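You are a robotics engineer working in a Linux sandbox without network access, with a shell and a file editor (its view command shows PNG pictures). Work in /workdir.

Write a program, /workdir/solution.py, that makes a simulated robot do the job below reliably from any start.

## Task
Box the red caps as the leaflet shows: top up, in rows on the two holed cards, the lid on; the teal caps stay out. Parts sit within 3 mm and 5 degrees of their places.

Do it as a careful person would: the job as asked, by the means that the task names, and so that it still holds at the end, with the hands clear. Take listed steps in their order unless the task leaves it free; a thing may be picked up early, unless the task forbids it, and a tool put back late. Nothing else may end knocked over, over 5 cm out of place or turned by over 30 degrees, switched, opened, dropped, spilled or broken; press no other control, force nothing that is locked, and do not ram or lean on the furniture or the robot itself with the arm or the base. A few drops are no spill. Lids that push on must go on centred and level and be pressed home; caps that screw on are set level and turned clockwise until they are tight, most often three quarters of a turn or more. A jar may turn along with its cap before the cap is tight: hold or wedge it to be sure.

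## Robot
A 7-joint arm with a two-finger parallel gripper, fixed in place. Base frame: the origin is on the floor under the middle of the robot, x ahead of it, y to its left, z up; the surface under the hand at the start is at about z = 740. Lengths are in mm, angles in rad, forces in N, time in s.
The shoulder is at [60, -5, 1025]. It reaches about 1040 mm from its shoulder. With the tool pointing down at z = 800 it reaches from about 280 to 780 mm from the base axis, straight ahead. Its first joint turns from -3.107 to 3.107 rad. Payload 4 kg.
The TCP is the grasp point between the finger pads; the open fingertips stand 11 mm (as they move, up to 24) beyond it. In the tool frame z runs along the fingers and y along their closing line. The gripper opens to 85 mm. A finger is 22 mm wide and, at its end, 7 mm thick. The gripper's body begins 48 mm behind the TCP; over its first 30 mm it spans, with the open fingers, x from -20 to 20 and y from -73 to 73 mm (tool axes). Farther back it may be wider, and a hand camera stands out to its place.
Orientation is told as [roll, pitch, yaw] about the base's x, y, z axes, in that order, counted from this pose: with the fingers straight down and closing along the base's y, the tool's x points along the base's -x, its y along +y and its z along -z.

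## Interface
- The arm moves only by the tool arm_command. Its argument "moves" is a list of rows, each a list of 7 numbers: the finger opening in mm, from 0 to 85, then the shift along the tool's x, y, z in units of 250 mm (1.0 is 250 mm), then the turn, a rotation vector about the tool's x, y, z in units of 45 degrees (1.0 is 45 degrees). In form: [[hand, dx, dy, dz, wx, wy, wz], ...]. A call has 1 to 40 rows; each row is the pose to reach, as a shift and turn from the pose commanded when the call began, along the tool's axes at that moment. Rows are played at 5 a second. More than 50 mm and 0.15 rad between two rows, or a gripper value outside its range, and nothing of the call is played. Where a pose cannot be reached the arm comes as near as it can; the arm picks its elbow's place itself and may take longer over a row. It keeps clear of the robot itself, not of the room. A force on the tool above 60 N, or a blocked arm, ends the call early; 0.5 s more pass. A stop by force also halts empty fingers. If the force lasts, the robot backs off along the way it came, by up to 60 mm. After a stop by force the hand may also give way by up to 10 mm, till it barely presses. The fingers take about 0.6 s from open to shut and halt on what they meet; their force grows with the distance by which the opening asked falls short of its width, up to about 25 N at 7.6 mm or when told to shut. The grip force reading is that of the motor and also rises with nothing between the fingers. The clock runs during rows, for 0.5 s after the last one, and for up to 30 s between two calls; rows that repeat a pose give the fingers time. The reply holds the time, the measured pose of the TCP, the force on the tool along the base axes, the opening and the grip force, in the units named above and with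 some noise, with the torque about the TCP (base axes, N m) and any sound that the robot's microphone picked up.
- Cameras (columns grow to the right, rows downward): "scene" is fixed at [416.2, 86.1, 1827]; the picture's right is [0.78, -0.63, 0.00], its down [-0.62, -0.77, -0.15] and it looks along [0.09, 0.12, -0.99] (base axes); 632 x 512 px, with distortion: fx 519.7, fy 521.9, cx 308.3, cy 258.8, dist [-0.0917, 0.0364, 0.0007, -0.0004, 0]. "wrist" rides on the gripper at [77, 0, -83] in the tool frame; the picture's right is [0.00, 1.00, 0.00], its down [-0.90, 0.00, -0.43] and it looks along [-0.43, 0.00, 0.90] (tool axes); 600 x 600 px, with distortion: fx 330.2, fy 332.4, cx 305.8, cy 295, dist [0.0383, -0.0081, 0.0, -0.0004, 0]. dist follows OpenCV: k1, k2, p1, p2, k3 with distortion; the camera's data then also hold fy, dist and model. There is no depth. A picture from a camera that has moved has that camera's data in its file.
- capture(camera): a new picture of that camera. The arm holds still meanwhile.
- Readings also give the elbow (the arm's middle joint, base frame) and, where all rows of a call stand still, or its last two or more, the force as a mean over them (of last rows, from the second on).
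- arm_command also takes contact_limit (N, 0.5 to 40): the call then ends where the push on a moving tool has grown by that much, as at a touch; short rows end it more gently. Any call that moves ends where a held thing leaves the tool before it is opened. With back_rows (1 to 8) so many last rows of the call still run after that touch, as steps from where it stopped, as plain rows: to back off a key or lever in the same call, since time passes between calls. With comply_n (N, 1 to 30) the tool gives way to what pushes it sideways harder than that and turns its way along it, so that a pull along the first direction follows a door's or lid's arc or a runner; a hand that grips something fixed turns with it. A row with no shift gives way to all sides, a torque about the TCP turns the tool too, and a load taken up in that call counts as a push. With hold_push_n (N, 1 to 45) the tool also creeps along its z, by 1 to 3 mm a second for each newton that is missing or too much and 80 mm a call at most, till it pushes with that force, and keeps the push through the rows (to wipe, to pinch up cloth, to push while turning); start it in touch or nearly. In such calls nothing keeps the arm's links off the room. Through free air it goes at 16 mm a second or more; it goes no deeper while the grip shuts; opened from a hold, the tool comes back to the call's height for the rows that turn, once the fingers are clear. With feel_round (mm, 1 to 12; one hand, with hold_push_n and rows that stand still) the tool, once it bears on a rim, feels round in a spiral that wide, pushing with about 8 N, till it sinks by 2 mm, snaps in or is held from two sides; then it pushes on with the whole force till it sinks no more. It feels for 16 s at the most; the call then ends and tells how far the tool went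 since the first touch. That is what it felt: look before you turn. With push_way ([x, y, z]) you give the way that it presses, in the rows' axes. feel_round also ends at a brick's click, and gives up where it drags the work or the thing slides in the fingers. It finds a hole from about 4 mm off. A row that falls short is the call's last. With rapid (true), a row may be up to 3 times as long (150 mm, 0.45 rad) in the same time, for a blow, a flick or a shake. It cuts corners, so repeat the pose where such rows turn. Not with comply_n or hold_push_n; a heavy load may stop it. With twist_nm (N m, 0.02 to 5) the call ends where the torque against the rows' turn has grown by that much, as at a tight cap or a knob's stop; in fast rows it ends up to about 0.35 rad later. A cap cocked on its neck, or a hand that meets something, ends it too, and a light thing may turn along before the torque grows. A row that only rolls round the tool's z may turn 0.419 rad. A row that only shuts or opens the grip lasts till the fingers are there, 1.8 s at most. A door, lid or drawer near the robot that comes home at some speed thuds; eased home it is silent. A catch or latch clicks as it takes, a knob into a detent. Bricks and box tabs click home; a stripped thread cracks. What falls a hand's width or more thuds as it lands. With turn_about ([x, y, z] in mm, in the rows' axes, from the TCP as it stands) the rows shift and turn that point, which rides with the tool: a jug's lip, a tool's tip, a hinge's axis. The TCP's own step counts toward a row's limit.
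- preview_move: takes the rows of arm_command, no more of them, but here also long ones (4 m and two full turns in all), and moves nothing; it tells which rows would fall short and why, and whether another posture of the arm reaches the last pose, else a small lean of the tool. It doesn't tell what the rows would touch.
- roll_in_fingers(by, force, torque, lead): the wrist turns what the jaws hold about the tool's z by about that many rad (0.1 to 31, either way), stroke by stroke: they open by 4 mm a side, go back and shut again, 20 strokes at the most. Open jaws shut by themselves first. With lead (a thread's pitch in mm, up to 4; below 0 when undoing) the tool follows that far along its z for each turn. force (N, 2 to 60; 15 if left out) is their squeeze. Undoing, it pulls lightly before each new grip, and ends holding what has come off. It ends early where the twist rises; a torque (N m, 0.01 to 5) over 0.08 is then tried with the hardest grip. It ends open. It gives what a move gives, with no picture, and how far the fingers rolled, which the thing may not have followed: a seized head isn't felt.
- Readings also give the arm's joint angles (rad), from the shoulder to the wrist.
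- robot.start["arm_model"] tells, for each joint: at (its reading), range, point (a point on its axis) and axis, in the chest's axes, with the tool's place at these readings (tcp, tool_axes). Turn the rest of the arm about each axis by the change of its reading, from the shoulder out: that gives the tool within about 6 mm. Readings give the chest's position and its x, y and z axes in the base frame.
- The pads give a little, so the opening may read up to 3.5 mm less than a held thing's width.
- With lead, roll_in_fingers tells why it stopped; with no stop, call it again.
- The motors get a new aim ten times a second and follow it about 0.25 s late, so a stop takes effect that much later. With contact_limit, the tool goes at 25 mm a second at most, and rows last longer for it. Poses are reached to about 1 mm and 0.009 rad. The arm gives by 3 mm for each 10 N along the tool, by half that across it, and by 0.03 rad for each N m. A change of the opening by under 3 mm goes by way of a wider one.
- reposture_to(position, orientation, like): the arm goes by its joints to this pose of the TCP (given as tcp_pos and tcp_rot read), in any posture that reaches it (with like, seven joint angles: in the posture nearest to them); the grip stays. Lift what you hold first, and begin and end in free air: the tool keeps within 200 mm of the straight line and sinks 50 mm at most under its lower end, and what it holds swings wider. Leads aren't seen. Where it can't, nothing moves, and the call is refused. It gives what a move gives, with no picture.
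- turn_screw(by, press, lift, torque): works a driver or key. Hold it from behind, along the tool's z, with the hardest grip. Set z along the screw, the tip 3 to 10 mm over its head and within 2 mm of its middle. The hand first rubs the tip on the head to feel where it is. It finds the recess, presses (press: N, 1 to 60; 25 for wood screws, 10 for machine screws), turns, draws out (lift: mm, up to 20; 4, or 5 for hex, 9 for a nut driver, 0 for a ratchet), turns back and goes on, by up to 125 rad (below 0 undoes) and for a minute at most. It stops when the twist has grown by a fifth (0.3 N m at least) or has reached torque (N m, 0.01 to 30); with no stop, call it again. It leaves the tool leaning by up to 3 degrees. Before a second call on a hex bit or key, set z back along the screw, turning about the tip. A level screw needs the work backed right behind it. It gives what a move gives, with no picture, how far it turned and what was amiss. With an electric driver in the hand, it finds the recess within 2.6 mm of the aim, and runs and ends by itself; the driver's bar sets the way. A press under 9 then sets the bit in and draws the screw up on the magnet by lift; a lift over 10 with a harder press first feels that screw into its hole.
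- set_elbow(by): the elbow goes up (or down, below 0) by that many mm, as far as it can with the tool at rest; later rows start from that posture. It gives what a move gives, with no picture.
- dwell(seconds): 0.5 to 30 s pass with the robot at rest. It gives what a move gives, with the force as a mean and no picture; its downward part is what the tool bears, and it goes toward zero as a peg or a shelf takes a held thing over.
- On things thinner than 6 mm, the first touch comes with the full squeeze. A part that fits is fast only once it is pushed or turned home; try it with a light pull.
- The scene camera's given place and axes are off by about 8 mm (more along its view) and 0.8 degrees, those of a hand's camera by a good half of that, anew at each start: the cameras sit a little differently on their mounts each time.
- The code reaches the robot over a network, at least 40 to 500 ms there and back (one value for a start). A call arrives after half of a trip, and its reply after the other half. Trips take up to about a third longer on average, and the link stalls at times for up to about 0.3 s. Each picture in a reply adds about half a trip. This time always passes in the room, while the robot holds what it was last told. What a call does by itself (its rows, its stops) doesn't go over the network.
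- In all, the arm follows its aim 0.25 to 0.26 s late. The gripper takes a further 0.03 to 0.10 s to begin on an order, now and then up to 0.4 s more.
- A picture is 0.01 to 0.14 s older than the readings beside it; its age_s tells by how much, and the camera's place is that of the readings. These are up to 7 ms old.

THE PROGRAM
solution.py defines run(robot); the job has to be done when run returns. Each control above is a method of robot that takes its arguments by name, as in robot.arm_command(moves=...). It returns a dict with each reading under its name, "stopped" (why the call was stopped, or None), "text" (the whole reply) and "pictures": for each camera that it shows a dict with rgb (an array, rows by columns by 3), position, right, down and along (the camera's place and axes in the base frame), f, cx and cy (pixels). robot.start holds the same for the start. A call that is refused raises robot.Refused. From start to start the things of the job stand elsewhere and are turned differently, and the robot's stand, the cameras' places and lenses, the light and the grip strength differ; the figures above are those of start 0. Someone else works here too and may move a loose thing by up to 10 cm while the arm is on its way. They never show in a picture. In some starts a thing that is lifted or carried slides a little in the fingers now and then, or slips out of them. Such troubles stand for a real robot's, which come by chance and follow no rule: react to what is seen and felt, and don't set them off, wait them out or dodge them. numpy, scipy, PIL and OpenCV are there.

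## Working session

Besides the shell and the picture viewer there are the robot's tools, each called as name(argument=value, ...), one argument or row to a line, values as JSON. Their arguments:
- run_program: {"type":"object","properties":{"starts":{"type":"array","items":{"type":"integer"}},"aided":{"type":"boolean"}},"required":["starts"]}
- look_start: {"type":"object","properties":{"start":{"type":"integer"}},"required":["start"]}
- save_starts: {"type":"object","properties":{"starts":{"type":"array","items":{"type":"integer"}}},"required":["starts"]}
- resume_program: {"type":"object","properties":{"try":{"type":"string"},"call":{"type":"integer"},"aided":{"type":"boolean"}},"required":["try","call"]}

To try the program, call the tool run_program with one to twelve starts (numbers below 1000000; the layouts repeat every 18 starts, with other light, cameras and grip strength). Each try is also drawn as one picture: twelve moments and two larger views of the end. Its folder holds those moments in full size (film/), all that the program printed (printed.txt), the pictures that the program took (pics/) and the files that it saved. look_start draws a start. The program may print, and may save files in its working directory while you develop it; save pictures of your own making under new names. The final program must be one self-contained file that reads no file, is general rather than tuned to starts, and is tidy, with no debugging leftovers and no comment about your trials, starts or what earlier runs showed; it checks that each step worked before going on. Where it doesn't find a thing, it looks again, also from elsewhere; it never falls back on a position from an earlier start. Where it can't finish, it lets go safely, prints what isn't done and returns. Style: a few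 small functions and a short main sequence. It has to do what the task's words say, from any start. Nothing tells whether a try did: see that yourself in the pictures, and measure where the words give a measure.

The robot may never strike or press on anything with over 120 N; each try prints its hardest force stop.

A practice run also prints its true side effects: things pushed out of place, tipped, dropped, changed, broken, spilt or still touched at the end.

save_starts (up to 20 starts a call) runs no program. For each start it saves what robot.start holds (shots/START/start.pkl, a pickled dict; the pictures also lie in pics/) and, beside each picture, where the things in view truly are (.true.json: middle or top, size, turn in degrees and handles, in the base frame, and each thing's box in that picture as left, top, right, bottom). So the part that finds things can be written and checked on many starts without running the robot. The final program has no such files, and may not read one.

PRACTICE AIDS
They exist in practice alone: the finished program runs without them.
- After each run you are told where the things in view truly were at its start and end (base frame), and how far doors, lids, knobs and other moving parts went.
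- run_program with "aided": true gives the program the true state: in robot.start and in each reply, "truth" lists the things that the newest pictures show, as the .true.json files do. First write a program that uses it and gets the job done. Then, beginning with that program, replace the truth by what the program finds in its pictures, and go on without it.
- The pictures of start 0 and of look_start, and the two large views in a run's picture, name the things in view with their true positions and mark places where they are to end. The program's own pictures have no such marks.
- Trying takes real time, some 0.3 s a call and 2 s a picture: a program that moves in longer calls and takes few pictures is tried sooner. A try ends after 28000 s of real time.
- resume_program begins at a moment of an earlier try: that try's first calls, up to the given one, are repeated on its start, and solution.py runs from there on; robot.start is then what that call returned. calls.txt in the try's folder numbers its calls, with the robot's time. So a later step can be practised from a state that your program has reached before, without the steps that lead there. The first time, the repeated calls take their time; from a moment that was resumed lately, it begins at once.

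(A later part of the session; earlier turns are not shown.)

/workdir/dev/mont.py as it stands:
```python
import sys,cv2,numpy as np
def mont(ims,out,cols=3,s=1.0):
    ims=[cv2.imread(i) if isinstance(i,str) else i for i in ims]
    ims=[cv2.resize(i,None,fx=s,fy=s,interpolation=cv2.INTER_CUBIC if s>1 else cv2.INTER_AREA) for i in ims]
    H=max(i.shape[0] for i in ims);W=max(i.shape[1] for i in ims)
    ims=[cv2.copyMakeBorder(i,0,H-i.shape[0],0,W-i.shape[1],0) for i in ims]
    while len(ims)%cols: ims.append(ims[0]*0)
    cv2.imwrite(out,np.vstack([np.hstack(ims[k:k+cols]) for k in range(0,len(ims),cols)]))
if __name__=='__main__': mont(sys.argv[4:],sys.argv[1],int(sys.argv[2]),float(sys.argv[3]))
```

```bash
cd /workdir && cat src/4_job.py
```

```text
# ---------------------------------------------------------------- the job

class Slipped(Exception):
    """The fingers have lost what they held."""


class Bench:
    """The arm and what is known of the things on the table."""

    def __init__(self, robot):
        self.arm = Arm(robot)
        self.table = NOMINAL_TABLE
        self.middle = 80.0              # the y that the work lies around
        self.carton = self.lid = None
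        self.cards, self.caps, self.others = [], [], []     # still outside the carton
        self.card = self.card_in_carton = None              # the uppermost card that is in
        self.seated = {}                                    # its holes' caps, in the carton's frame
        self.boxed = 0
        self.held = self.grip = None                        # a thing, and its pose in the tool frame

    def things(self, but=None):
        return [t for t in [self.carton, self.lid, *self.cards, *self.caps, *self.others] if t and t is not but]

    def travel(self, goal):
        level = self.table + RIM + (75 if self.held else 60)
        for _ in range(2):
            arrived = self.arm.travel(goal, level)
            self.check_grip()
            if arrived and not self.arm.wound():
                return
        self.arm.unwind(goal.shifted(max(level + 70 - goal.p[2], 0) * UP))
        arrived = self.arm.travel(goal, level)
        self.check_grip()
        if not arrived:
            raise Trouble("the arm did not get where it had to go")

    def look_from(self, hand):
        self.travel(hand)
        self.arm.play([self.arm.aim])
        return self.arm.look()

    def check_grip(self):
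        if self.held and self.arm.width < (20 if self.held.shape is CAP else 0.8):
            self.held = None
            raise Slipped


def overviews(bench, shift=0.0):
    """Pictures from above that together cover the table."""
    bench.arm.grip(85)
    places = [(520, -270, -0.5, 0.1), (640, -170, 0.9, 0.25), (640, 190, -0.4, 0.3), (490, 280, 0.7, 0.15)]
    return [bench.look_from(camera_pose([x + shift, bench.middle + y, bench.table + 440 + shift], heading, lean))
            for x, y, heading, lean in places]


def find_caps(views, table, teal=False):
    caps = []
    for view in views:
        for spot in cap_spots(view, view.teal if teal else view.red, table + CAP_HEIGHT / 2 + 1):
            if all(apart(spot, cap.pose.p) > 22 for cap in caps):
                caps.append(Thing(CAP, flat([spot[0], spot[1], table + (TRAY_FLOOR if teal else 1)])))
    return caps


def survey(bench):
    """Finds all the things, and with them the table's height and the camera's place on the hand."""
    arm = bench.arm
    arm.unwind(camera_pose([610, bench.middle, bench.table + 500], 0.15, 0.3))
    views = [bench.look_from(arm.aim)]
    seen = find_caps(views, bench.table) + find_caps(views, bench.table, teal=True)
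    if seen:
        bench.middle = np.mean(np.percentile([cap.pose.p[1] for cap in seen], [10, 90]))
    for shift in (0, 60):
        views += overviews(bench, shift)
        caps = find_caps(views, bench.table)
        fit(caps, views, STANDING, (10, 8, 5, 3, 2), calibrate=True)
        cartons, cards, lids = (search(shape, views, bench.table) for shape in (CARTON, CARD, LID))
        if cartons and lids and len(cards) >= 2:
            break
    else:
        raise Trouble("the carton, the two cards and the lid were not all found")
    bench.carton, bench.cards, bench.lid = cartons[0], cards[:2], lids[0]
    bench.middle = bench.carton.pose.p[1]
    if bench.carton.pose.R[:, 1] @ (bench.carton.pose.p - SHOULDER) < 0:
        bench.carton.pose = bench.carton.pose @ flat([0, 0, 0], np.pi)
    bench.others = search(TRAY, views, bench.table) + find_caps(views, bench.table, teal=True)
    bench.caps = [cap for cap in caps if agreement(cap, views) > 0.45]
    views += [bench.look_from(over_carton(bench, bearing(bench.carton.pose.p) + heading, lean, 190))
              for heading, lean in ((1.4, 0.0), (1.4, 0.6), (-1.4, 0.0))]
    parts = [bench.carton, bench.lid, *bench.cards]
    fit(parts + bench.caps, views, (20, 20, 3, 1e-4, 1e-4, 0.2), (5, 3, 2, 2), calibrate=True)
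    bench.table = np.mean([thing.pose.p[2] for thing in parts])
    for thing in parts:
        thing.pose.p[2] = bench.table


def over_carton(bench, heading, lean, distance):
    """The tool pose from which the carton shows in the upper part of the picture."""
    axes = hand_axes(heading, lean)
    sight = axes @ CAMERA_AXES @ unit(np.array([0, -0.2, 1]))
    return camera_pose(bench.carton.pose.points([0, 0, RIM]) - distance * sight, heading, lean)


def inside_carton(bench, place):
    return np.all(np.abs(bench.carton.pose.inverse().points(place)[:2]) < OPENING)


def refit(thing, view, slack=LYING, reaches=(12, 6, 3, 2), **where):
    """Measures a thing anew near its last pose. False, and no change, if it is not there."""
    trial = Thing(thing.shape, thing.pose)
    fit([trial], [view], slack, reaches, **where)
    there = agreement(trial, [view], **{k: v for k, v in where.items() if k != "axes"}) > 0.55
    if there:
        thing.pose = trial.pose
    return there


def relocate(bench, thing):
    """Looks all over the table for the carton, the lid or a card that is not where it was."""
    for shift in (0, 60):
        views = overviews(bench, shift)
        found = [t for t in search(thing.shape, views, bench.table) if t.shape is CARTON
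                 or all(apart(t.pose.p, other.pose.p) > 30 for other in bench.things(but=thing) if other.shape is t.shape)]
        if found:
            half_turn = found[0].pose.R[:, 0] @ thing.pose.R[:, 0] < 0
            thing.pose = found[0].pose @ flat([0, 0, 0], np.pi * half_turn)
            return
    raise Trouble(f"the {thing.shape.name} cannot be found")


def recount_caps(bench):
    """Looks all over the table for the caps that are still to be boxed."""
    for shift in (0, 60):
        views = overviews(bench, shift)
        caps = [cap for cap in find_caps(views, bench.table) if not inside_carton(bench, cap.pose.p)]
        fit(caps, views, STANDING, (6, 4, 2))
        bench.caps = [cap for cap in caps if agreement(cap, views) > 0.45]
        if len(bench.caps) + bench.boxed >= 16:
            return


def close_on(bench, thing, hand, widths):
    """Comes down from above the grasp and shuts the fingers. True if they hold the thing."""
    arm = bench.arm
    if arm.move(hand.shifted(16 * UP), step=10, contact_limit=4):
        arm.settle(hand.shifted(16 * UP), within=1.0)
        if arm.lower(arm.pose.p[2] - hand.p[2]) or arm.pose.p[2] < hand.p[2] + 2:
            arm.grip(0)
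            if widths[0] < arm.width < widths[1]:
                bench.held, bench.grip = thing, arm.pose.inverse() @ thing.pose
                return True
            arm.grip(arm.width + 12)
    arm.rise(40)
    return False


def let_go(bench, by):
    arm = bench.arm
    bench.held.pose = arm.pose @ bench.grip
    bench.held = None
    arm.grip(arm.width + by)


def measure_grip(bench, view):
    """Measures how the held thing sits in the fingers."""
    thing = bench.held
    thing.pose = view.hand @ bench.grip
    slack = (4, 1, 2, 0.005, 0.05, 0.005) if thing.shape is CAP else (10, 2, 10, 0.02, 0.2, 0.02)
    if not refit(thing, view, slack, (16, 8, 4, 2, 2), axes=view.hand.R):
        raise Trouble(f"the {thing.shape.name} is not seen in the fingers")
    bench.grip = view.hand.inverse() @ thing.pose


def take_by_fin(bench, thing):
    for _ in range(4):
        bench.arm.grip(FIN_GAP)
        view = bench.look_from(fin_grasp(thing).shifted(55 * UP))
        if not refit(thing, view):
            relocate(bench, thing)
        elif close_on(bench, thing, fin_grasp(thing), (1, 7)):
            return
    raise Trouble(f"the {thing.shape.name} could not be picked up")


def hand_for(bench, goal):
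    """The tool pose that puts the held card or lid at the goal, either way round."""
    hands = [goal @ flat([0, 0, 0], yaw) @ bench.grip.inverse() for yaw in (0, np.pi)]
    return min(hands, key=lambda hand: abs(wrap(heading_of(hand.R) - bearing(goal.p - SHOULDER))))


def set_down(bench, hand, over, within):
    """Lowers the held thing to the hand's goal, past an edge `over` mm higher. True if it got there."""
    arm = bench.arm
    for height in sorted({over + 2.5, min(over + 2.5, 6)}, reverse=True):
        free = arm.move(hand.shifted(height * UP + (arm.aim.p - arm.pose.p) * (height < over)), step=8, contact_limit=4)
        bench.check_grip()
        if not free:
            return False
        arm.settle(hand.shifted(height * UP), within)
    arm.lower(arm.pose.p[2] - hand.p[2] + 4, force=3, step=2)
    bench.check_grip()
    return arm.pose.p[2] < hand.p[2] + 1.6


def bring_to_carton(bench, height):
    """Puts the held card or lid in the middle of the carton, its underside at this height."""
    arm = bench.arm
    for _ in range(5):
        hand = hand_for(bench, bench.carton.pose @ flat([0, 0, height]))
        back = turn(heading_of(hand.R) * UP)[:, 0] * (48 + 35 * lean_of(hand))
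        view = bench.look_from(hand.shifted((RIM + 15 - height) * UP - back))
        measure_grip(bench, view)
        if not refit(bench.carton, view, mask=~view.covered(bench.held.body(), 5)):
            raise Trouble("the carton is not where it was")
        hand = hand_for(bench, bench.carton.pose @ flat([0, 0, height]))
        arm.move(hand.shifted((RIM + 15 - height) * UP))
        if set_down(bench, hand, RIM - height, 0.6):
            return
    raise Trouble(f"the {bench.held.shape.name} does not go into its place")


def check_view(bench, heading):
    """A picture of the carton from above, with the carton measured in it."""
    for _ in range(2):
        view = bench.look_from(over_carton(bench, heading, 0.0, 175))
        if refit(bench.carton, view):
            return view
        relocate(bench, bench.carton)
    raise Trouble("the carton cannot be found")


def measure_card(bench, view, slack):
    """Measures the uppermost card in the carton by its empty holes."""
    bench.card.pose = bench.carton.pose @ bench.card_in_carton
    window = view.covered(bench.carton.pose.points(rectangle(*OPENING, RIM)), -4)
    seen = refit(bench.card, view, slack, (5, 3, 2), mask=window & ~grown(view.red, 5), outline=False)
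    bench.card_in_carton = bench.carton.pose.inverse() @ bench.card.pose
    return seen


def row_heading(bench):
    return facing(bearing(bench.carton.pose.R[:, 0]), bench.carton.pose.p)


def lay_card(bench, layer):
    """Lays the nearer loose card on the carton's floor or on the first layer of caps."""
    height = FLOOR + layer * (HOLE_FLOOR + CAP_HEIGHT)
    card = min(bench.cards, key=lambda c: apart(c.pose.p, SHOULDER))
    for _ in range(4):
        take_by_fin(bench, card)
        bring_to_carton(bench, height)
        let_go(bench, 10)
        bench.card, bench.card_in_carton, bench.seated = card, flat([0, 0, height]), {}
        seen = measure_card(bench, check_view(bench, row_heading(bench)), (3, 3, 2, 0.02, 0.02, 0.03))
        off = bench.card_in_carton
        if seen and np.abs(off.points(rectangle(55, 26, 0)) - rectangle(55, 26, height)).max() < 1.6:
            bench.cards.remove(card)
            return
    raise Trouble("the card does not lie in its place")


def take_cap(bench):
    """Picks up a loose cap with the tool straight down."""
    for _ in range(12):
        if not bench.caps:
            recount_caps(bench)
        if not bench.caps:
            raise Trouble("no more red caps can be found")
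        liked = row_heading(bench)
        cap = min(bench.caps, key=lambda c: best_cap_grasp(c, bench.things(but=c), liked)[0]
                  + apart(c.pose.p, bench.carton.pose.p) / 300)
        hand = best_cap_grasp(cap, bench.things(but=cap), liked)[1]
        if hand is None:
            raise Trouble("a cap is out of reach")
        bench.arm.grip(CAP_GAP)
        view = bench.look_from(hand.shifted(50 * UP))
        if not refit(cap, view, (20, 20, 1, 1e-4, 1e-4, 1e-4)):
            recount_caps(bench)
        elif close_on(bench, cap, cap_grasp(cap, heading_of(hand.R), lean_of(hand)), (26, 33)):
            if lean_of(hand) < 0.01:
                return
            put_aside(bench)
    raise Trouble("no cap could be picked up")


def free_spot(bench):
    """A free place on the table, among the things and within easy reach."""
    things = bench.things(but=bench.held)
    x, y = np.meshgrid(np.arange(380, 640, 15), bench.middle + np.arange(-330, 331, 15))
    spots = [p for p in np.c_[x.ravel(), y.ravel(), np.full(x.size, bench.table)] if 380 < apart(p, SHOULDER) < 620]

    def room(p):
        reach = [np.max(np.abs(t.pose.inverse().points(p)[:2]) - t.shape.body.max(0)[:2]) for t in things]
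        return min(*reach, 80) - 0.03 * apart(p, bench.carton.pose.p)
    return max(spots, key=room)


def put_aside(bench):
    """Stands the held cap on a free spot, where it can be taken from straight above."""
    arm, spot = bench.arm, free_spot(bench)
    axes = turn((bearing(spot - SHOULDER) - heading_of(arm.pose.R)) * UP) @ arm.pose.R
    hand = Pose(spot - axes @ bench.grip.p, axes)
    bench.travel(hand.shifted(20 * UP))
    arm.lower(26, force=3, step=3)
    bench.check_grip()
    let_go(bench, 10)


def hand_over_hole(bench, hole, heading):
    """The tool pose that stands the held cap on the floor of a hole."""
    axis = hand_axes(heading) @ bench.grip.R[:, 2]
    axes = turn(np.cross(axis, UP)) @ hand_axes(heading)
    return Pose(bench.card.pose.points([*hole, HOLE_FLOOR]) - axes @ bench.grip.p, axes)


def hole_view(bench, hole, heading):
    """A picture of a hole, with the carton and the card measured in it."""
    ahead = turn(heading * UP)[:, 0]
    place = bench.carton.pose.points([*hole, RIM + 54])
    place -= ahead * max(ahead @ (place - bench.carton.pose.p) + 10, 0)
    view = bench.look_from(Pose(place, hand_axes(heading)))
    if not refit(bench.carton, view, mask=~grown(view.red, 4)):
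        raise Trouble("the carton is not where it was")
    measure_card(bench, view, (1, 1, 0.01, 1e-4, 1e-4, 0.005))
    return view


def seat_cap(bench, hole):
    arm = bench.arm
    take_cap(bench)
    cap = bench.held
    for _ in range(5):
        heading = row_heading(bench)
        measure_grip(bench, hole_view(bench, hole, heading))
        hand = hand_over_hole(bench, hole, heading)
        arm.move(Pose(np.r_[hand.p[:2], arm.aim.p[2]], hand.R))
        arm.settle(Pose(np.r_[hand.p[:2], arm.aim.p[2]], hand.R), within=1.2)
        if set_down(bench, hand, CARD_FACE - HOLE_FLOOR, 0.65):
            break
    else:
        raise Trouble("a cap does not go into its hole")
    let_go(bench, 5.5)
    view = check_view(bench, heading)
    top = Thing(CAP_TOP, bench.carton.pose @ bench.card_in_carton @ flat([*hole, HOLE_FLOOR]))
    if not refit(top, view, (5, 5, 0.3, 1e-4, 1e-4, 1e-4), (6, 3, 2)):
        raise Trouble("a cap is not seen in its hole")
    bench.seated[hole] = bench.carton.pose.inverse() @ top.pose
    bench.caps.remove(cap)
    bench.boxed += 1


def holes_in_order(bench):
    """The far row, then the near one, each filled toward the camera so that the next hole shows."""
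    forward = np.cos(row_heading(bench) - bearing(bench.carton.pose.R[:, 0])) > 0
    return [(x, y) for y in (HOLE_Y, -HOLE_Y) for x in sorted(HOLE_XS, reverse=bool(forward))]


def close_lid(bench):
    take_by_fin(bench, bench.lid)
    bring_to_carton(bench, RIM + WALL - LID_FACE)
    bench.arm.lower(5, force=10, step=1)
    let_go(bench, 14)
    view = bench.look_from(over_carton(bench, row_heading(bench), 0.0, 200))
    refit(bench.lid, view, (5, 5, 5, 0.05, 0.05, 0.05))


def run(robot):
    bench = Bench(robot)
    try:
        survey(bench)
        for layer in range(2):
            lay_card(bench, layer)
            for hole in holes_in_order(bench):
                seat_cap(bench, hole)
        close_lid(bench)
        print("Done.")
    except (Trouble, Slipped) as why:
        print("Not done:", repr(why))
```

```bash
cd /workdir && cat dev/shim.py dev/load.py dev/x_flip.py dev/stats.py
```

```text
# ================= development logging =================
import pickle as _pk, time as _tm, traceback as _tb
np.set_printoptions(precision=1, suppress=True, linewidth=200)
_f = open('dbg.txt', 'w'); _caps = []; _S = {'n': 0, 't': 0, 'truth': None, 'b': None}
def L(*a): print(f"[{_S['n']} {_S['t']:.0f}s]", *a, file=_f, flush=True)
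def _ps(p): return f"{p.p} r{np.degrees(Rotation.from_matrix(p.R).as_euler('xyz'))}"
class _R:
    def __init__(s, r): s.r = r; s.start = r.start; s.Refused = r.Refused
    def __getattr__(s, k):
        def f(**kw):
            o = getattr(s.r, k)(**kw); _S['n'] += 1; _S['t'] = o.get('time', _S['t'])
            if o.get('truth') and k == 'capture': _S['truth'] = o['truth']
            if o.get('stopped'): L('  STOP', o['stopped'][:70], o['tcp_pos'], 'F', o['force'], 'gap', o['finger_gap'])
            for key in o:
                if not key.startswith('stopped in row') and key not in ('stopped','text','time','tcp_pos','tcp_rot','force','mean force','torque','finger_gap','grip_force','joint angles','elbow',"joints allow a turn about the tool's z of",'chest position','chest axes','truth','pictures','taken','mean torque'): L('  KEY', key, str(o[key])[:200])
            if k == 'reposture_to': L('  REPOSTURE from', np.array(_S['b'].arm.joints))
            if k == 'capture':
                a = _S['b'].arm; pic = {q: w for q, w in o['pictures'][kw['camera']].items() if q != 'rgb'}
                _caps.append(dict(n=_S['n'], pic=pic, p=a.pose.p, gap=a.width, mount=a.mount.copy(), truth=o.get('truth')))
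                L('  pic', len(_caps) - 1, a.pose.p, 'q', np.array(a.joints))
            return o
        return f
def _wrap(name, show):
    g = globals(); f = g[name]
    def w(*a, **k):
        try: r = f(*a, **k)
        except Exception as e: L(name, 'raised', repr(e)); _S['slip'] = isinstance(e, Slipped); raise
        s = show(r, *a, **k)
        if s: L(name, s)
        return r
    g[name] = w
def _true(t):
    c = [x for x in (_S['truth'] or []) if t.shape.name in x['name']]
    if not c: return ''
    x = min(c, key=lambda x: np.linalg.norm(np.array(x['centre']) - t.middle()))
    return f" true {x['centre']} {x['yaw']} tilt {x['tilt']}" if apart(x['centre'], t.middle()) < 25 else ''
_ag = agreement
def agreement(*a, **k): _S['ag'] = _ag(*a, **k); return _S['ag']
_wrap('refit', lambda r, t, *a, **k: f"{t.shape.name} {r} ag {_S['ag']:.2f} {_ps(t.pose)}{_true(t)}")
_wrap('survey', lambda r, b: f"mount {b.arm.mount[:3]} {b.arm.mount[3:]*1000} table {b.table:.1f} caps {len(b.caps)} others {len(b.others)}\n" + '\n'.join(f"    {t.shape.name} {_ps(t.pose)}{_true(t)}" for t in b.things()))
_wrap('measure_grip', lambda r, b, v: _ps(b.grip))
_wrap('measure_card', lambda r, b, *a: f"{r} {_ps(b.card_in_carton)}")
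_wrap('set_down', lambda r, b, hand, *a: f"{r} err {b.arm.pose.p - hand.p} {b.held.shape.name}")
_wrap('close_on', lambda r, b, t, hand, *a: f"{r} {t.shape.name} err {b.arm.pose.p - hand.p} w {b.arm.width} head {np.degrees(heading_of(hand.R)):.0f} lean {np.degrees(lean_of(hand)):.0f}")
_wrap('seat_cap', lambda r, b, h: f"SEATED {b.boxed} {h} off {b.seated[h].p - [*h, 0]}")
for _n in ('relocate', 'recount_caps', 'put_aside', 'lay_card'): _wrap(_n, lambda r, b, *a, **k: f'done; caps {len(b.caps)}')
_wrap('close_lid', lambda r, b: 'LID ' + _ps(b.carton.pose.inverse() @ b.lid.pose))
_settle = Arm.settle
def _settle2(self, goal, within=0.45):
    log = []; mv = self.move
    def e(): return f"{self.pose.p - goal.p}{np.round(rotvec(self.pose.R @ goal.R.T) * 1000).astype(int)}"
    def m(*a, **k): r = mv(*a, **k); log.append(e()); return r
    log.append(e()); self.move = m
    try: return _settle(self, goal, within)
    finally: del self.move; L('  settle', within, ' > '.join(log))
Arm.settle = _settle2
_wrap('take_by_fin', lambda *a: '')
_B = Bench
class Bench(_B):
    def __init__(s, r): _S['b'] = s; super().__init__(r)
_run = run
def run(robot):
    t = _tm.time()
    try:
        _run(_R(robot))
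        if _S.get('slip'): _S['b'].arm.rise(50); _S['b'].arm.look(); overviews(_S['b']); L([(x['name'], x['centre'], x['tilt']) for x in _S['truth'] or [] if x['tilt']])
    except Exception: L(_tb.format_exc()); raise
    finally: _pk.dump(_caps, open('caps.pkl', 'wb')); L('real', round(_tm.time() - t))
import pickle,glob,sys,json,os,time
sys.path.insert(0,'/workdir/dev')
from mont import mont
exec(''.join(open(f).read() for f in sorted(glob.glob('/workdir/src/*.py'))))
np.set_printoptions(precision=2,suppress=True,linewidth=200)
def rundir(r): return glob.glob(f"/workdir/runs/{int(r):03d}_*")[0] if isinstance(r,int) else f"/workdir/runs/{r[0]:03d}_start{r[1]}"
def pics(r):
    d=rundir(r);return [f for f in sorted(glob.glob(d+'/pics/*.png'),key=lambda f:int(os.path.basename(f).split('_')[0])) if not os.path.basename(f).startswith('000')]
def view(r,i,mount=None):
    c=pickle.load(open(rundir(r)+'/caps.pkl','rb'));m=c[-1]['mount'].copy() if mount is None else mount;c=c[i]
    v=View(dict(c['pic'],rgb=cv2.imread(pics(r)[i])[...,::-1]),c['p'],c['gap'],m);v.truth=c['truth'];return v
def draw(v,things=(),s=1):
    im=cv2.resize(v.rgb[...,::-1].astype(np.uint8),None,fx=s,fy=s,interpolation=cv2.INTER_CUBIC)
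    for t in things:
        e=match_edges(v,t,2)
        if len(e.points):
          for u,m,f in zip(v.project(e.points),e.misses,e.found): cv2.circle(im,(int((u[0]+.5)*s),int((u[1]+.5)*s)),1,(0,255,0) if f and abs(m)<1 else (255,0,255) if f else (255,255,0),-1)
    return im
def ps(t): return f"{t.middle()} tilt {np.degrees(t.pose.tilt()):.0f} yaw {np.degrees(bearing(t.pose.R[:,0])):.0f}"

def _job(robot):
    bench = Bench(robot); arm = bench.arm
    survey(bench)
    cap = min(bench.caps, key=lambda c: apart(c.pose.p, [454, 145]))
    for step in range(2):
        axis = cap.pose.R[:, 2]
        H = bearing(cap.pose.p - SHOULDER) - np.pi / 2
        if step: H = bearing(-axis)
        axes = hand_axes(H, np.radians(-25))
        pad = cap.middle() + 5.5 * (UP if abs(axis[2]) > 0.7 else -axis)
        hand = Pose(pad - axes[:, 2] * (fingertip(30.5) - 4.5), axes)
        arm.grip(CAP_GAP)
        bench.look_from(hand.shifted(50 * UP))
        if not close_on(bench, cap, hand, (26, 33)): return
        spot = np.array([450, 70, bench.table + (15.25 if step == 0 else 10.5)])
        axes = hand_axes(bearing(spot - SHOULDER) - np.pi / 2, np.radians(62))
        hand = Pose(spot - axes @ bench.grip.points([0, 0, 10.5]), axes)
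        bench.look_from(hand.shifted(20 * UP))
        arm.lower(26, force=3, step=3)
        let_go(bench, 10)
        arm.rise(60)
        for h, lean, d in ((0, 0.2, 170), (1.5, 0, 170), (-1.5, 0, 170), (0, 0.2, 400)):
            axes = hand_axes(h, lean)
            v = bench.look_from(camera_pose(cap.middle() - d * (axes @ CAMERA_AXES @ unit(np.array([0, -0.2, 1]))), h, lean))
            refit(cap, v, (20, 20, 1, .1, .1, .1))
_run = _job
import re,sys,glob,numpy as np
np.set_printoptions(precision=2,suppress=True,linewidth=200)
def vec(s): return np.array(s.split(),float)
for d in sorted(glob.glob(f'/workdir/runs/{sys.argv[1]}_*')):
    t=open(d+'/dbg.txt').read()
    off=np.array([vec(m) for m in re.findall(r'SEATED.*off \[(.*?)\]',t)]).reshape(-1,3)
    err=np.array([vec(m) for m in re.findall(r'set_down True err \[(.*?)\] cap',t)]).reshape(-1,3)
    ag=[float(m) for m in re.findall(r'refit cap \w+ ag (\S+).*\n.*SEATED',t)]
    ag2=[float(m) for m in re.findall(r'refit cap \w+ ag (\S+).*\n.*measure_grip',t)]
    agc=[float(m) for m in re.findall(r'refit carton True ag (\S+)',t)]
    agh=[float(m) for m in re.findall(r'refit cap True ag (\S+) \[\S+ +\S+ +74[0-5]| 73\d',t) if m]
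    if len(off): print(d[-8:],'n',len(off),'maxoff %.1f'%np.hypot(*off[:,:2].T).max(),'zerr',err[:,2].min(),err[:,2].max(),'ag top',min(ag),'held',min(ag2),'carton',min(agc),'hover',min(agh))
```

View /workdir/start0/pics/000_scene.png

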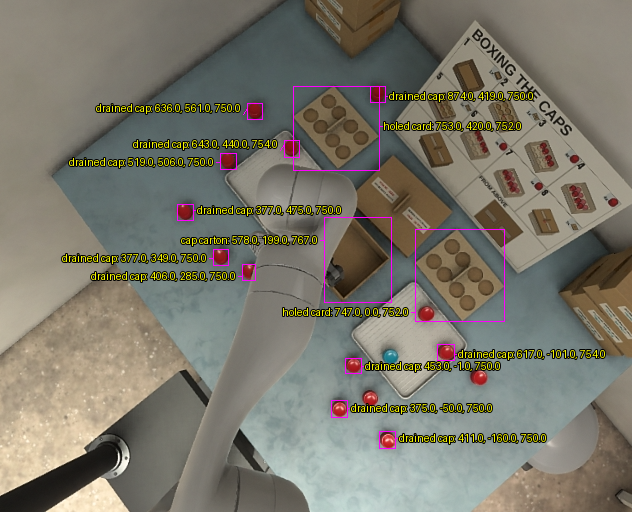

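```bash
cd /workdir && ls runs/007_start5 runs/007_start5/film; head -150 runs/007_start5/dbg.txt | cut -c1-200; nproc
```

```text
runs/007_start5:
calls.txt
caps.pkl
dbg.txt
film
film.png
pics
printed.txt
solution.py

runs/007_start5/film:
00_0s.png
01_26s.png
02_86s.png
03_128s.png
04_161s.png
05_205s.png
06_256s.png
07_322s.png
08_400s.png
09_552s.png
10_683s.png
11_815s.png
[1 8s]   REPOSTURE from [ 0.1  0.4 -0.6  1.4  0.2  1.4  2.5]
[4 10s]   pic 0 [ 561.5   73.  1137.8] q [ 0.2  0.2  0.   1.3 -0.   1.3  0. ]
[8 16s]   pic 1 [ 459.2  -63.5 1089.7] q [ 0.   0.2  0.2  1.6 -0.   1.3 -0.3]
[11 21s]   pic 2 [ 606.4  -40.1 1079.1] q [-0.2  0.5  0.   1.1 -0.2  1.4  1.1]
[14 26s]   pic 3 [ 595.8  382.3 1077.8] q [ 0.8  0.8  0.3  0.6  0.   1.6 -1. ]
[17 31s]   pic 4 [ 443.1  413.4 1086.3] q [ 0.8  0.5  0.   1.1  0.   1.4 -0.1]
[20 64s]   pic 5 [556.1  76.  894. ] q [ 0.1  0.6 -0.1  1.5  0.1  1.   1.4]
[23 68s]   pic 6 [558.1  23.4 859.5] q [-0.5  0.8 -0.4  1.5 -0.4  1.   2. ]
[27 76s]   pic 7 [545.9 134.7 895.3] q [ 0.8  0.7  0.9  1.6 -0.6  1.1 -1. ]
[27 76s] survey mount [-4.1 -4.3 -6.3] [-10.6  -5.   -1.1] table 740.3 caps 16 others 4
    carton [557.1 106.3 740.3] r[ -0.   -0.  -90.7] true [557.0, 106.0, 767.0] -91.0 tilt 0
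    lid [720.2 144.7 740.3] r[-0.  0. 94.]
    card [752.3 339.3 740.3] r[ 0.  -0.  94.6] true [752.0, 339.0, 752.0] -85.0 tilt 0
    card [ 777.3 -204.6  740.3] r[ 0.  -0.  -0.3] true [777.0, -204.0, 752.0] 180.0 tilt 0
    cap [510.1 401.1 744.5] r[-0.   0.  -2.5] true [510.0, 401.0, 754.0] 18.0 tilt 0
    cap [582.4 463.5 739.8] r[ 0.  -0.   6.4] true [582.0, 463.0, 750.0] 7.0 tilt 0
    cap [780.1 -52.8 740.7] r[-0.  -0.  -3.6] true [780.0, -53.0, 750.0] -11.0 tilt 0
    cap [732.2  13.4 740.2] r[-0.  -0.  -7.8]
    cap [581.4 374.2 744.1] r[ 0.   0.  -2.7] true [581.0, 374.0, 754.0] -132.0 tilt 0
    cap [628.3 310.3 744.4] r[-0.   0.  -0.5] true [628.0, 310.0, 754.0] 110.0 tilt 0
    cap [636.1 -38.5 743.8] r[-0.  -0.  -2.2] true [636.0, -38.0, 754.0] -82.0 tilt 0
    cap [412.  457.2 740.7] r[-0.   0.  -7.7] true [412.0, 457.0, 750.0] 107.0 tilt 0
    cap [ 589.3 -230.5  740.9] r[-0.  -0.   0.1] true [590.0, -231.0, 750.0] 150.0 tilt 0
    cap [376.6 365.9 740.5] r[-0.   0.   5.3] true [377.0, 366.0, 750.0] 87.0 tilt 0
    cap [400.9 200.5 739.9] r[-0.   0.   1.4] true [401.0, 200.0, 750.0] -164.0 tilt 0
    cap [518.8 -29.3 743.6] r[-0.   0.   1.4]
    cap [400.5 115.2 740.2] r[ 0.  0. -4.]
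    cap [ 427.5 -130.2  738.9] r[-0.   0.  -8.2] true [428.0, -130.0, 750.0] -147.0 tilt 0
    cap [664.8 515.1 740.3] r[ 0.  -0.   3.3] true [665.0, 515.0, 750.0] -9.0 tilt 0
    cap [365.1 283.1 740.3] r[-0.   0.  -1.3] true [365.0, 283.0, 750.0] 139.0 tilt 0
    tray [575.  -85.1 739.8] r[-0.  -0.  89.9]
    tray [575.2 344.8 739.4] r[-0. -0. 90.]
    cap [573.6 294.6 744. ] r[0. 0. 0.]
    cap [520.7 -87.8 744. ] r[0. 0. 0.]
[31 85s]   pic 8 [ 776.4 -199.1  830.2] q [ 0.1  1.4  1.   0.4 -0.5  1.4 -1.4]
[31 85s] refit card True ag 0.98 [ 777.3 -204.4  740.7] r[ 0.  -0.  -0.3] true [777.0, -204.0, 752.0] 180.0 tilt 0
[34 91s]   settle 1.0 [-0.6 -0.9 -0.5][-1  0 -2] > [-0.6 -1.  -0.3][-1  0 -2] > [-0.5 -0.2 -0.5][-1  0 -2]
[36 95s] close_on True card err [-0.9  0.2  0.1] w 4.1 head 270 lean 30
[40 103s]   pic 9 [482.2 106.8 844.7] q [ 0.7  0.4  0.4  2.4 -0.2 -0.1 -0.2]
[40 103s] refit card True ag 0.86 [489.  106.7 808.9] r[ 0.1 -0.3 88.8] true [489.0, 107.0, 820.0] -91.0 tilt 0
[40 103s] measure_grip [-12.    0.   34.4] r[-149.9    0.1  -89.9]
[40 103s] refit carton True ag 0.99 [556.9 106.5 740.1] r[ -0.   -0.  -90.7] true [557.0, 106.0, 767.0] -91.0 tilt 0
[42 106s]   settle 0.6 [-0.5 -0.  -0.9][ 0  5 -2]
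[45 112s]   settle 0.6 [-0.9 -0.4  0.6][ 0  5 -2] > [-0.  -0.7  0.7][ 0  5 -2] > [-0.2  0.6 -0.5][-2 -2 -1]
[46 114s]   STOP stopped in row 5: the force on the tool changed by as much as was aske [549.9, 107.5, 780.3] F [0.8, 0.6, -0.3] gap 4.1
[46 114s] set_down True err [-0.1  0.9  0.1] card
[50 122s]   pic 10 [556.6  71.7 880.4] q [-0.2  0.7 -0.5  1.5  0.4  1.   1.1]
[50 122s] refit carton True ag 1.00 [557.4 106.3 740.1] r[ -0.   -0.  -90.7] true [557.0, 107.0, 767.0] -91.0 tilt 0
[50 122s] refit card True ag 0.98 [557.3 107.2 744.8] r[  0.    0.2 -90.7] true [557.0, 107.0, 756.0] -91.0 tilt 0
[50 122s] measure_card True [-0.9 -0.   4.7] r[ 0.   0.2 -0. ]
[50 122s] lay_card done; caps 16
[54 128s]   pic 11 [517.6 -28.6 829.4] q [-0.4  0.7 -0.5  1.8  0.4  0.8  1.2]
[54 128s] refit cap True ag 0.93 [518.8 -29.7 743.2] r[-0.   0.   1.4]
[56 132s]   settle 1.0 [-1.4  0.1  0.3][ 0  2 -4] > [-0.  -0.7  0.6][ 0  2 -4]
[58 136s] close_on True cap err [ 1.1 -0.5 -0.7] w 30.3 head 89 lean 0
[61 140s]   pic 12 [582.3  96.4 849.1] q [-0.1  0.8 -0.5  1.5  0.4  1.   1.1]
[61 140s] refit carton True ag 1.00 [557.  106.4 740.1] r[ -0.   -0.  -90.7] true [557.0, 107.0, 767.0] -91.0 tilt 0
[61 140s] refit card True ag 0.96 [557.  107.4 744.8] r[  0.    0.2 -90.7] true [557.0, 107.0, 756.0] -91.0 tilt 0
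[61 140s] measure_card True [-1.   0.   4.7] r[ 0.   0.2 -0.1]
[61 140s] refit cap True ag 0.94 [582.4  97.3 815.3] r[ 0.5 -0.1  0.9]
[61 140s] measure_grip [ 0.9  0.  33.8] r[-179.6   -0.    88.2]
[63 144s]   settle 1.2 [-0.3 -0.3  1.3][ 1 -3 -4] > [-0.3 -0.4  0.1][ 1 -3 -4]
[64 147s]   settle 0.65 [-0.3 -0.3 -0.3][ 1 -3 -4]
[65 149s]   settle 0.65 [-0.3 -0.3 -0.1][ 1 -3 -4]
[66 151s]   STOP stopped in row 6: the force on the tool changed by as much as was aske [583.6, 161.5, 780.4] F [-0.5, -0.2, 0.6] gap 30.3
[66 151s] set_down True err [-0.1 -0.4 -0.8] cap
[70 156s]   pic 13 [556.3  74.2 880.5] q [-0.2  0.7 -0.5  1.5  0.4  1.   1.1]
[70 156s] refit carton True ag 1.00 [557.2 106.6 740.1] r[ -0.   -0.  -90.7] true [557.0, 107.0, 767.0] -91.0 tilt 0
[70 156s] refit cap True ag 0.85 [583.5 161.7 747.4] r[  0.    0.2 -90.8]
[70 156s] seat_cap SEATED 1 (-55.5, 26.0) off [ 0.1 -0.5  7.3]
[74 162s]   pic 14 [400.9 116.  824.3] q [-0.   0.5 -0.5  2.1  0.4  0.6  0.8]
[74 162s] refit cap True ag 1.00 [400.7 115.  739.6] r[ 0.  0. -4.]
[75 165s]   settle 1.0 [ 0.2 -0.1 -0.3][-2  2 -2]
[77 168s] close_on True cap err [ 0.2 -0.6  0.5] w 30.1 head 89 lean 0
[80 173s]   pic 15 [583.5  96.9 848.6] q [-0.1  0.8 -0.5  1.5  0.4  1.   1.1]
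[80 173s] refit carton True ag 1.00 [557.2 106.6 740.3] r[ -0.   -0.  -90.7] true [557.0, 107.0, 767.0] -91.0 tilt 0
[80 173s] refit card True ag 0.95 [557.2 107.5 745. ] r[  0.    0.2 -90.8] true [557.0, 107.0, 756.0] -91.0 tilt 0
[80 173s] measure_card True [-0.9  0.   4.7] r[ 0.   0.2 -0.1]
[80 173s] refit cap True ag 0.89 [583.4  98.  813.9] r[ 0.5  0.  -4.1]
[80 173s] measure_grip [ 1.2 -0.  34.7] r[-179.3    0.1   93.2]
[82 176s]   settle 1.2 [-1.3  1.4 -0.9][-1 -4 -1] > [ 0.4 -0.5 -0.6][ 2  3 -2]
[84 181s]   settle 0.65 [-0.7  0.3 -0.2][-3 -2 -1] > [ 0.2 -0.2 -0.5][-3 -2 -1]
[85 183s]   settle 0.65 [ 0.3 -0.2 -0.3][-3 -2 -1]
[86 184s]   STOP stopped in row 6: the force on the tool changed by as much as was aske [584.0, 126.8, 781.9] F [-0.1, -0.6, 0.9] gap 30.1
[86 184s] set_down True err [ 0.5 -0.1 -0.3] cap
[90 189s]   pic 16 [557.2  72.3 881.5] q [-0.2  0.7 -0.5  1.5  0.4  1.   1.1]
[90 189s] refit carton True ag 1.00 [557.1 106.4 740. ] r[ -0.   -0.  -90.7] true [557.0, 107.0, 767.0] -91.0 tilt 0
[90 189s] refit cap True ag 0.85 [583.3 127.3 747.2] r[  0.    0.2 -90.8]
[90 189s] seat_cap SEATED 2 (-20.5, 26.0) off [-0.7 -0.1  7.2]
[94 195s]   pic 17 [636.  -37.6 828.2] q [-0.3  0.9 -0.5  1.3  0.4  1.1  1.3]
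[94 195s] refit cap True ag 1.00 [635.8 -38.7 743. ] r[-0.  -0.  -2.2] true [636.0, -38.0, 754.0] -82.0 tilt 0
[95 198s]   settle 1.0 [-0.4 -0.4 -0.3][ 2  0 -2]
[97 202s] close_on True cap err [-0.7 -0.8  0.5] w 29.9 head 89 lean 0
[100 206s]   pic 18 [582.1  84.6 846.8] q [-0.1  0.8 -0.5  1.5  0.4  1.   1.1]
[100 206s] refit carton True ag 1.00 [557.3 106.4 740.1] r[ -0.   -0.  -90.7] true [557.0, 107.0, 767.0] -91.0 tilt 0
[100 206s] refit card True ag 0.95 [557.4 107.3 744.8] r[  0.    0.2 -90.8] true [557.0, 107.0, 756.0] -91.0 tilt 0
[100 206s] measure_card True [-0.9  0.1  4.7] r[ 0.   0.2 -0.1]
[100 206s] refit cap True ag 0.97 [582.2  85.  812.2] r[ 0.3 -0.1 -2.2] true [582.0, 85.0, 822.0] -82.0 tilt 0
[100 206s] measure_grip [ 0.4  0.  34.6] r[-179.8    0.    91.3]
[102 209s]   settle 1.2 [-0.6 -0.7 -1.2][ 5  0 -2] > [ 0.   0.6 -0. ][-3  4 -2]
[103 213s]   settle 0.65 [-0.2 -0.3  0. ][ 5  0 -2]
[106 217s]   settle 0.65 [ 0.6 -0.3  0.5][ 5 -2 -2] > [ 0.  -0.1 -1.1][-2  3 -2] > [ 0.  -0.2  0.2][-2  3 -2]
[107 219s]   STOP stopped in row 6: the force on the tool changed by as much as was aske [582.5, 85.9, 781.2] F [0.2, -0.5, 0.4] gap 29.9
[107 219s] set_down True err [-0.6 -0.3 -0.6] cap
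[111 224s]   pic 19 [556.5  74.  878.6] q [-0.2  0.7 -0.5  1.6  0.4  1.   1.1]
[111 224s] refit carton True ag 1.00 [557.5 106.6 739.9] r[ -0.   -0.  -90.7] true [557.0, 107.0, 767.0] -91.0 tilt 0
[111 224s] refit cap True ag 0.87 [582.2  86.8 746.9] r[  0.    0.2 -90.8] true [583.0, 87.0, 757.0] -82.0 tilt 0
[111 224s] seat_cap SEATED 3 (20.5, 26.0) off [-1. -1.  7.]
[115 230s]   pic 20 [402.1 200.1 823.1] q [ 0.2  0.6 -0.5  2.   0.4  0.7  0.6]
[115 230s] refit cap True ag 1.00 [401.3 200.1 739.5] r[-0.   0.   1.4] true [401.0, 200.0, 750.0] -164.0 tilt 0
[117 234s]   settle 1.0 [ 0.2  0.2 -1.6][ 2 -5  7] > [ 0.  -0.8 -0.2][-5 -3 -2]
[119 238s] close_on True cap err [-0.3 -0.5  1.1] w 29.4 head 89 lean 0
[122 243s]   pic 21 [582.2  51.3 847. ] q [-0.2  0.8 -0.5  1.5  0.4  1.   1.1]
[122 243s] refit carton True ag 0.83 [557.4 106.6 740. ] r[ -0.   -0.  -90.7] true [557.0, 107.0, 767.0] -91.0 tilt 0
[122 243s] refit card True ag 0.98 [557.4 107.6 744.7] r[  0.    0.2 -90.8] true [557.0, 107.0, 756.0] -91.0 tilt 0
[122 243s] measure_card True [-1.   0.   4.7] r[ 0.   0.2 -0. ]
[122 243s] refit cap True ag 1.00 [582.3  52.2 811. ] r[ 0.9 -0.2  1.5] true [582.0, 52.0, 821.0] -164.0 tilt 0
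[122 243s] measure_grip [ 1. -0. 36.] r[-179.    -0.    87.8]
[123 244s]   settle 1.2 [-0.   0.1  0.1][ 4 -6  1]
[125 249s]   settle 0.65 [0.6 1.2 0.2][ 4 -6  1] > [0.3 0.4 0.2][-3 -2  0]
[128 253s]   settle 0.65 [0.6 1.4 0.2][-3 -2  0] > [-0.2  0.2  0.2][ 4 -6  1] > [-0.2  0.3  0.1][-5 -2  1]
[129 255s]   STOP stopped in row 6: the force on the tool changed by as much as was aske [583.0, 51.5, 782.5] F [-0.6, -0.3, 0.4] gap 29.4
[129 255s] set_down True err [ 0.4  0.2 -0.4] cap
[133 260s]   pic 22 [556.1  69.6 878.6] q [-0.2  0.7 -0.5  1.6  0.4  1.   1.1]
[133 260s] refit carton True ag 1.00 [557.5 106.8 740. ] r[ -0.   -0.  -90.7] true [557.0, 107.0, 767.0] -91.0 tilt 0
[133 260s] refit cap True ag 0.82 [583.1  52.6 746.9] r[  0.    0.2 -90.7] true [583.0, 52.0, 757.0] -164.0 tilt 0
[133 260s] seat_cap SEATED 4 (55.5, 26.0) off [-1.7  0.3  6.9]
[137 266s]   pic 23 [730.8  13.6 823.9] q [-0.1  1.1 -0.4  0.8  0.4  1.3  1.4]
[137 266s] refit cap True ag 1.00 [732.2  13.5 739.6] r[-0.  -0.  -7.8]
[140 272s]   settle 1.0 [-1.4  0.9 -2.1][3 1 0] > [ 0.  -1.2  0.2][3 1 0] > [ 0.4 -0.1  0.2][3 1 0]
[142 275s] close_on True cap err [0.7 0.3 0.4] w 30.1 head 89 lean 0
[145 280s]   pic 24 [531.7  95.9 848.5] q [-0.1  0.7 -0.5  1.7  0.4  0.9  1. ]
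[145 280s] refit carton True ag 1.00 [557.4 106.4 740.2] r[ -0.   -0.  -90.7] true [557.0, 107.0, 767.0] -91.0 tilt 0
[145 280s] refit card True ag 0.93 [557.4 107.4 744.9] r[  0.    0.2 -90.7] true [557.0, 107.0, 756.0] -91.0 tilt 0
[145 280s] measure_card True [-1.  -0.1  4.7] r[ 0.   0.2 -0. ]
[145 280s] refit cap True ag 0.97 [531.7  95.7 813.3] r[ 0.7  0.1 -7.9]
[145 280s] measure_grip [-0.3  0.  35.2] r[-179.4   -0.    97.1]
[147 284s]   settle 1.2 [-0.6 -0.3 -1. ][8 6 2] > [-0.5 -0.5  0.3][ 3 -3  0]
[149 288s]   settle 0.65 [-0.9 -0.9 -0.7][ 3 -3  0] > [-0.5  0.   0.2][ 3 -3  0]
[150 290s]   settle 0.65 [-0.6  0.   0.2][ 3 -3  0]
[151 292s]   STOP stopped in row 6: the force on the tool changed by as much as was aske [531.2, 163.9, 781.9] F [-0.8, -0.8, 0.2] gap 30.1
[151 292s] set_down True err [-0.9  0.  -0.8] cap
[155 297s]   pic 25 [558.6  72.6 880.1] q [-0.2  0.7 -0.5  1.5  0.4  1.   1.1]
[155 297s] refit carton True ag 1.00 [557.5 106.6 740.1] r[ -0.   -0.  -90.7] true [557.0, 107.0, 767.0] -91.0 tilt 0
[155 297s] refit cap True ag 0.89 [531.9 162.7 747.4] r[  0.    0.2 -90.7]
[155 297s] seat_cap SEATED 5 (-55.5, -26.0) off [-0.4 -0.2  7.3]
[159 303s]   pic 26 [627.7 310.  829.1] q [ 0.3  1.  -0.4  0.9  0.4  1.2  0.9]
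[159 303s] refit cap True ag 1.00 [628.1 309.6 743.6] r[-0.   0.  -0.5] true [628.0, 310.0, 754.0] 110.0 tilt 0
[161 308s]   settle 1.0 [-0.8 -0.9 -0.2][0 4 2] > [-0.2  0.2 -0.9][0 4 2]
[163 311s] close_on True cap err [0.7 1.5 0.6] w 30.3 head 89 lean 0
2
```

```bash
cd /workdir && cat dev/capset.py; ls /tmp/*.py /tmp/*.pkl 2>/dev/null; ls -t v | head -20; grep -n "pic \|STOP\|true\|close_on" runs/008_start0/dbg.txt | cut -c1-170 | tail -50
```

```text
exec(open('/workdir/dev/load.py').read())
import re
# collect (run, index, kind, true centre)
S=[]
for d in sorted(glob.glob('/workdir/runs/00[67]_*')):
    r=(int(d.split('/')[-1][:3]),int(d.split('start')[-1]))
    c=pickle.load(open(d+'/caps.pkl','rb'));P=pics(r);m=c[-1]['mount']
    for i,x in enumerate(c):
        if i<8 or not x['truth']: continue
        caps=[np.array(t['centre']) for t in x['truth'] if t['name']=='drained cap']
        rec=dict(r=r,i=i,pic=x['pic'],p=x['p'],gap=x['gap'],m=m,f=P[i])
        if not caps: continue
        near=min(caps,key=lambda q:np.linalg.norm(q-x['p']))
        if 27<x['gap']<32 and np.linalg.norm(near-x['p'])<32 and r[0]==7: S.append(dict(rec,kind='held',true=[near]))
        elif 40<x['gap']<44 and apart(near,x['p'])<15: S.append(dict(rec,kind='hover',true=[near]))
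        elif 33<x['gap']<38 and x['p'][2]>870:
            inn=[q for q in caps if q[2]>755.5]
            if inn: 
                z=max(q[2] for q in inn);S.append(dict(rec,kind='top',true=[q for q in inn if q[2]>z-3]))
pickle.dump(S,open('/tmp/capset.pkl','wb'))
print({k:sum(s['kind']==k for s in S) for k in ('held','hover','top')})
/tmp/a.py
/tmp/capset.pkl
/tmp/ev.py
b.png
a.png
d.png
c.png
leaf.png
wrist2.png
wrist1.png
wrist0.png
scene2.png
scene1.png
scene0.png
2:[4 10s]   pic 0 [ 561.4   72.5 1137.8] q [ 0.2  0.2  0.1  1.3 -0.   1.3  0. ]
3:[8 14s]   pic 1 [ 461.1  -49.  1089.5] q [ 0.1  0.1  0.2  1.6  0.   1.3 -0.4]
4:[11 19s]   pic 2 [ 605.6  -23.  1078.4] q [-0.2  0.5 -0.   1.2 -0.2  1.4  1.1]
5:[14 23s]   pic 3 [ 594.7  395.7 1078. ] q [ 0.8  0.9  0.3  0.5  0.   1.7 -1. ]
6:[17 27s]   pic 4 [ 443.1  427.6 1087.3] q [ 0.9  0.5  0.   1.   0.   1.4 -0.1]
7:[20 56s]   pic 5 [583.3 168.7 892. ] q [ 0.2  0.7 -0.2  1.3  0.1  1.1  1.3]
8:[23 59s]   pic 6 [590.4 117.9 858.6] q [-0.3  0.9 -0.5  1.4 -0.3  1.1  1.9]
9:[27 67s]   pic 7 [564.5 225.8 894.8] q [ 0.8  0.8  0.8  1.4 -0.5  1.2 -1.1]
11:    carton [578.  198.2 739.8] r[  0.   -0.  -87.9] true [578.0, 199.0, 767.0] -88.0 tilt 0
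13:    card [752.9 419.1 739.8] r[-0.   0.  90.2] true [753.0, 420.0, 752.0] -90.0 tilt 0
14:    card [747.3  -0.1 739.8] r[-0. -0. 89.] true [747.0, 0.0, 752.0] -91.0 tilt 0
15:    cap [643.2 439.2 744.1] r[ 0.  -0.   2.4] true [643.0, 440.0, 754.0] -115.0 tilt 0
16:    cap [376.7 474.4 740.1] r[-0.   0.  -0.8] true [377.0, 475.0, 750.0] -73.0 tilt 0
17:    cap [377.6 348.2 740.1] r[-0.   0.   2.6] true [377.0, 349.0, 750.0] -172.0 tilt 0
19:    cap [375.2 -50.9 740.3] r[-0.  0. -2.] true [375.0, -50.0, 750.0] -12.0 tilt 0
20:    cap [378.6 111.7 740. ] r[-0.   0.  -3.9] true [379.0, 112.0, 750.0] 16.0 tilt 0
22:    cap [454.4 144.7 739.9] r[-0.   0.   3.1] true [454.0, 145.0, 750.0] -42.0 tilt 0
24:    cap [452.7  -1.7 740.9] r[-0.   0.   1.3] true [453.0, -1.0, 750.0] -119.0 tilt 0
25:    cap [ 616.8 -101.7  744.7] r[-0.   0.   0.3] true [617.0, -101.0, 754.0] 48.0 tilt 0
26:    cap [406.3 283.9 740.1] r[-0. -0.  0.] true [406.0, 285.0, 750.0] -3.0 tilt 0
27:    cap [ 411.6 -160.3  741.6] r[-0.  -0.  -1.6] true [411.0, -160.0, 750.0] 179.0 tilt 0
28:    cap [874.  418.2 739.5] r[-0. -0. -3.] true [874.0, 419.0, 750.0] -174.0 tilt 0
29:    cap [635.4 559.8 741.1] r[-0.   0.   1.9] true [636.0, 561.0, 750.0] -30.0 tilt 0
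30:    cap [519.  505.6 740.3] r[-0.   0.   1.4] true [519.0, 506.0, 750.0] 137.0 tilt 0
36:[31 74s]   pic 8 [457.6 139.3 823.5] q [ 0.4  0.7  0.6  1.9 -0.9  1.1 -0.5]
38:[35 81s] close_on True cap err [ 0.3 -0.5 -0.2] w 30.0 head -70 lean -25
39:[39 88s]   pic 9 [446.5  92.4 784. ] q [ 1.4  1.4  1.1  1.7 -0.2  1.1 -1.9]
40:[40 91s]   STOP stopped in row 9: the force on the tool changed by as much as was aske [445.3, 92.1, 766.1] F [-0.1, -0.6, -1.0] gap 30.0
41:[46 100s]   pic 10 [398.   72.1 829. ] q [ 0.3  0.4  0.1  2.3  0.1  0.2 -0.3]
42:[46 100s] refit cap True ag 1.00 [447.8  60.1 755.5] r[-89.3 -18.8   9.2] true [446.0, 71.0, 755.0] 12.0 tilt 91
43:[49 106s]   pic 11 [444.4  35.7 836.6] q [-0.2  0.5 -0.4  2.   0.3  0.7  1.1]
44:[49 106s] refit cap True ag 0.97 [448.   60.2 755.1] r[-90.3 -19.6   9.7] true [446.0, 71.0, 755.0] 12.0 tilt 91
45:[53 116s]   pic 12 [443.8 107.3 836.1] q [ 0.5  0.5  0.4  2.  -0.3  0.7 -1.5]
46:[53 116s] refit cap True ag 1.00 [447.8  60.5 754.7] r[-92.3 -20.   10. ] true [446.0, 71.0, 755.0] 12.0 tilt 91
47:[56 121s]   pic 13 [ 406.    71.6 1057.3] q [ 0.5 -0.   0.2  1.9  0.1  1.1 -0.3]
48:[56 121s] refit cap True ag 1.00 [448.   60.1 754.6] r[-94.2 -19.9  10.9] true [446.0, 71.0, 755.0] 12.0 tilt 91
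49:[60 128s]   pic 14 [449.3  59.1 823.1] q [ 0.   0.6  0.3  1.9 -0.7  0.9 -0.6]
51:[65 136s] close_on True cap err [ 0.7 -0.9  0. ] w 30.8 head -81 lean -25
52:[69 143s]   pic 15 [448.3  86.6 786.3] q [ 1.3  1.3  0.9  1.7  0.1  1.  -2.1]
53:[70 145s]   STOP stopped in row 9: the force on the tool changed by as much as was aske [447.4, 87.5, 766.6] F [-0.2, -0.3, 0.7] gap 30.8
54:[76 155s]   pic 16 [399.2  70.8 823.1] q [ 0.1  0.4 -0.2  2.3  0.5  0.3 -0.7]
55:[76 155s] refit cap True ag 1.00 [450.4  71.8 763.5] r[179.2  -1.1  27.6] true [450.0, 72.0, 750.0] 82.0 tilt 180
56:[79 161s]   pic 17 [447.3  37.2 834.6] q [-0.5  0.7 -0.8  2.   0.7  0.8  0.8]
57:[79 161s] refit cap True ag 0.81 [450.4  73.1 763.6] r[175.5   3.6  27.5] true [450.0, 72.0, 750.0] 82.0 tilt 180
58:[83 170s]   pic 18 [448.8 108.  834.5] q [ 0.3  0.5 -0.   2.  -0.   0.7 -1.8]
59:[83 170s] refit cap True ag 0.89 [450.7  71.2 763.5] r[-168.5    2.5   26.3] true [450.0, 72.0, 750.0] 82.0 tilt 180
60:[86 175s]   pic 19 [ 410.6   73.2 1056.2] q [ 0.1 -0.  -0.2  1.9  0.1  1.1 -0.3]
61:[86 175s] refit cap True ag 1.00 [451.1  70.9 763.6] r[-169.8    2.1   26.7] true [450.0, 72.0, 750.0] 82.0 tilt 180
```

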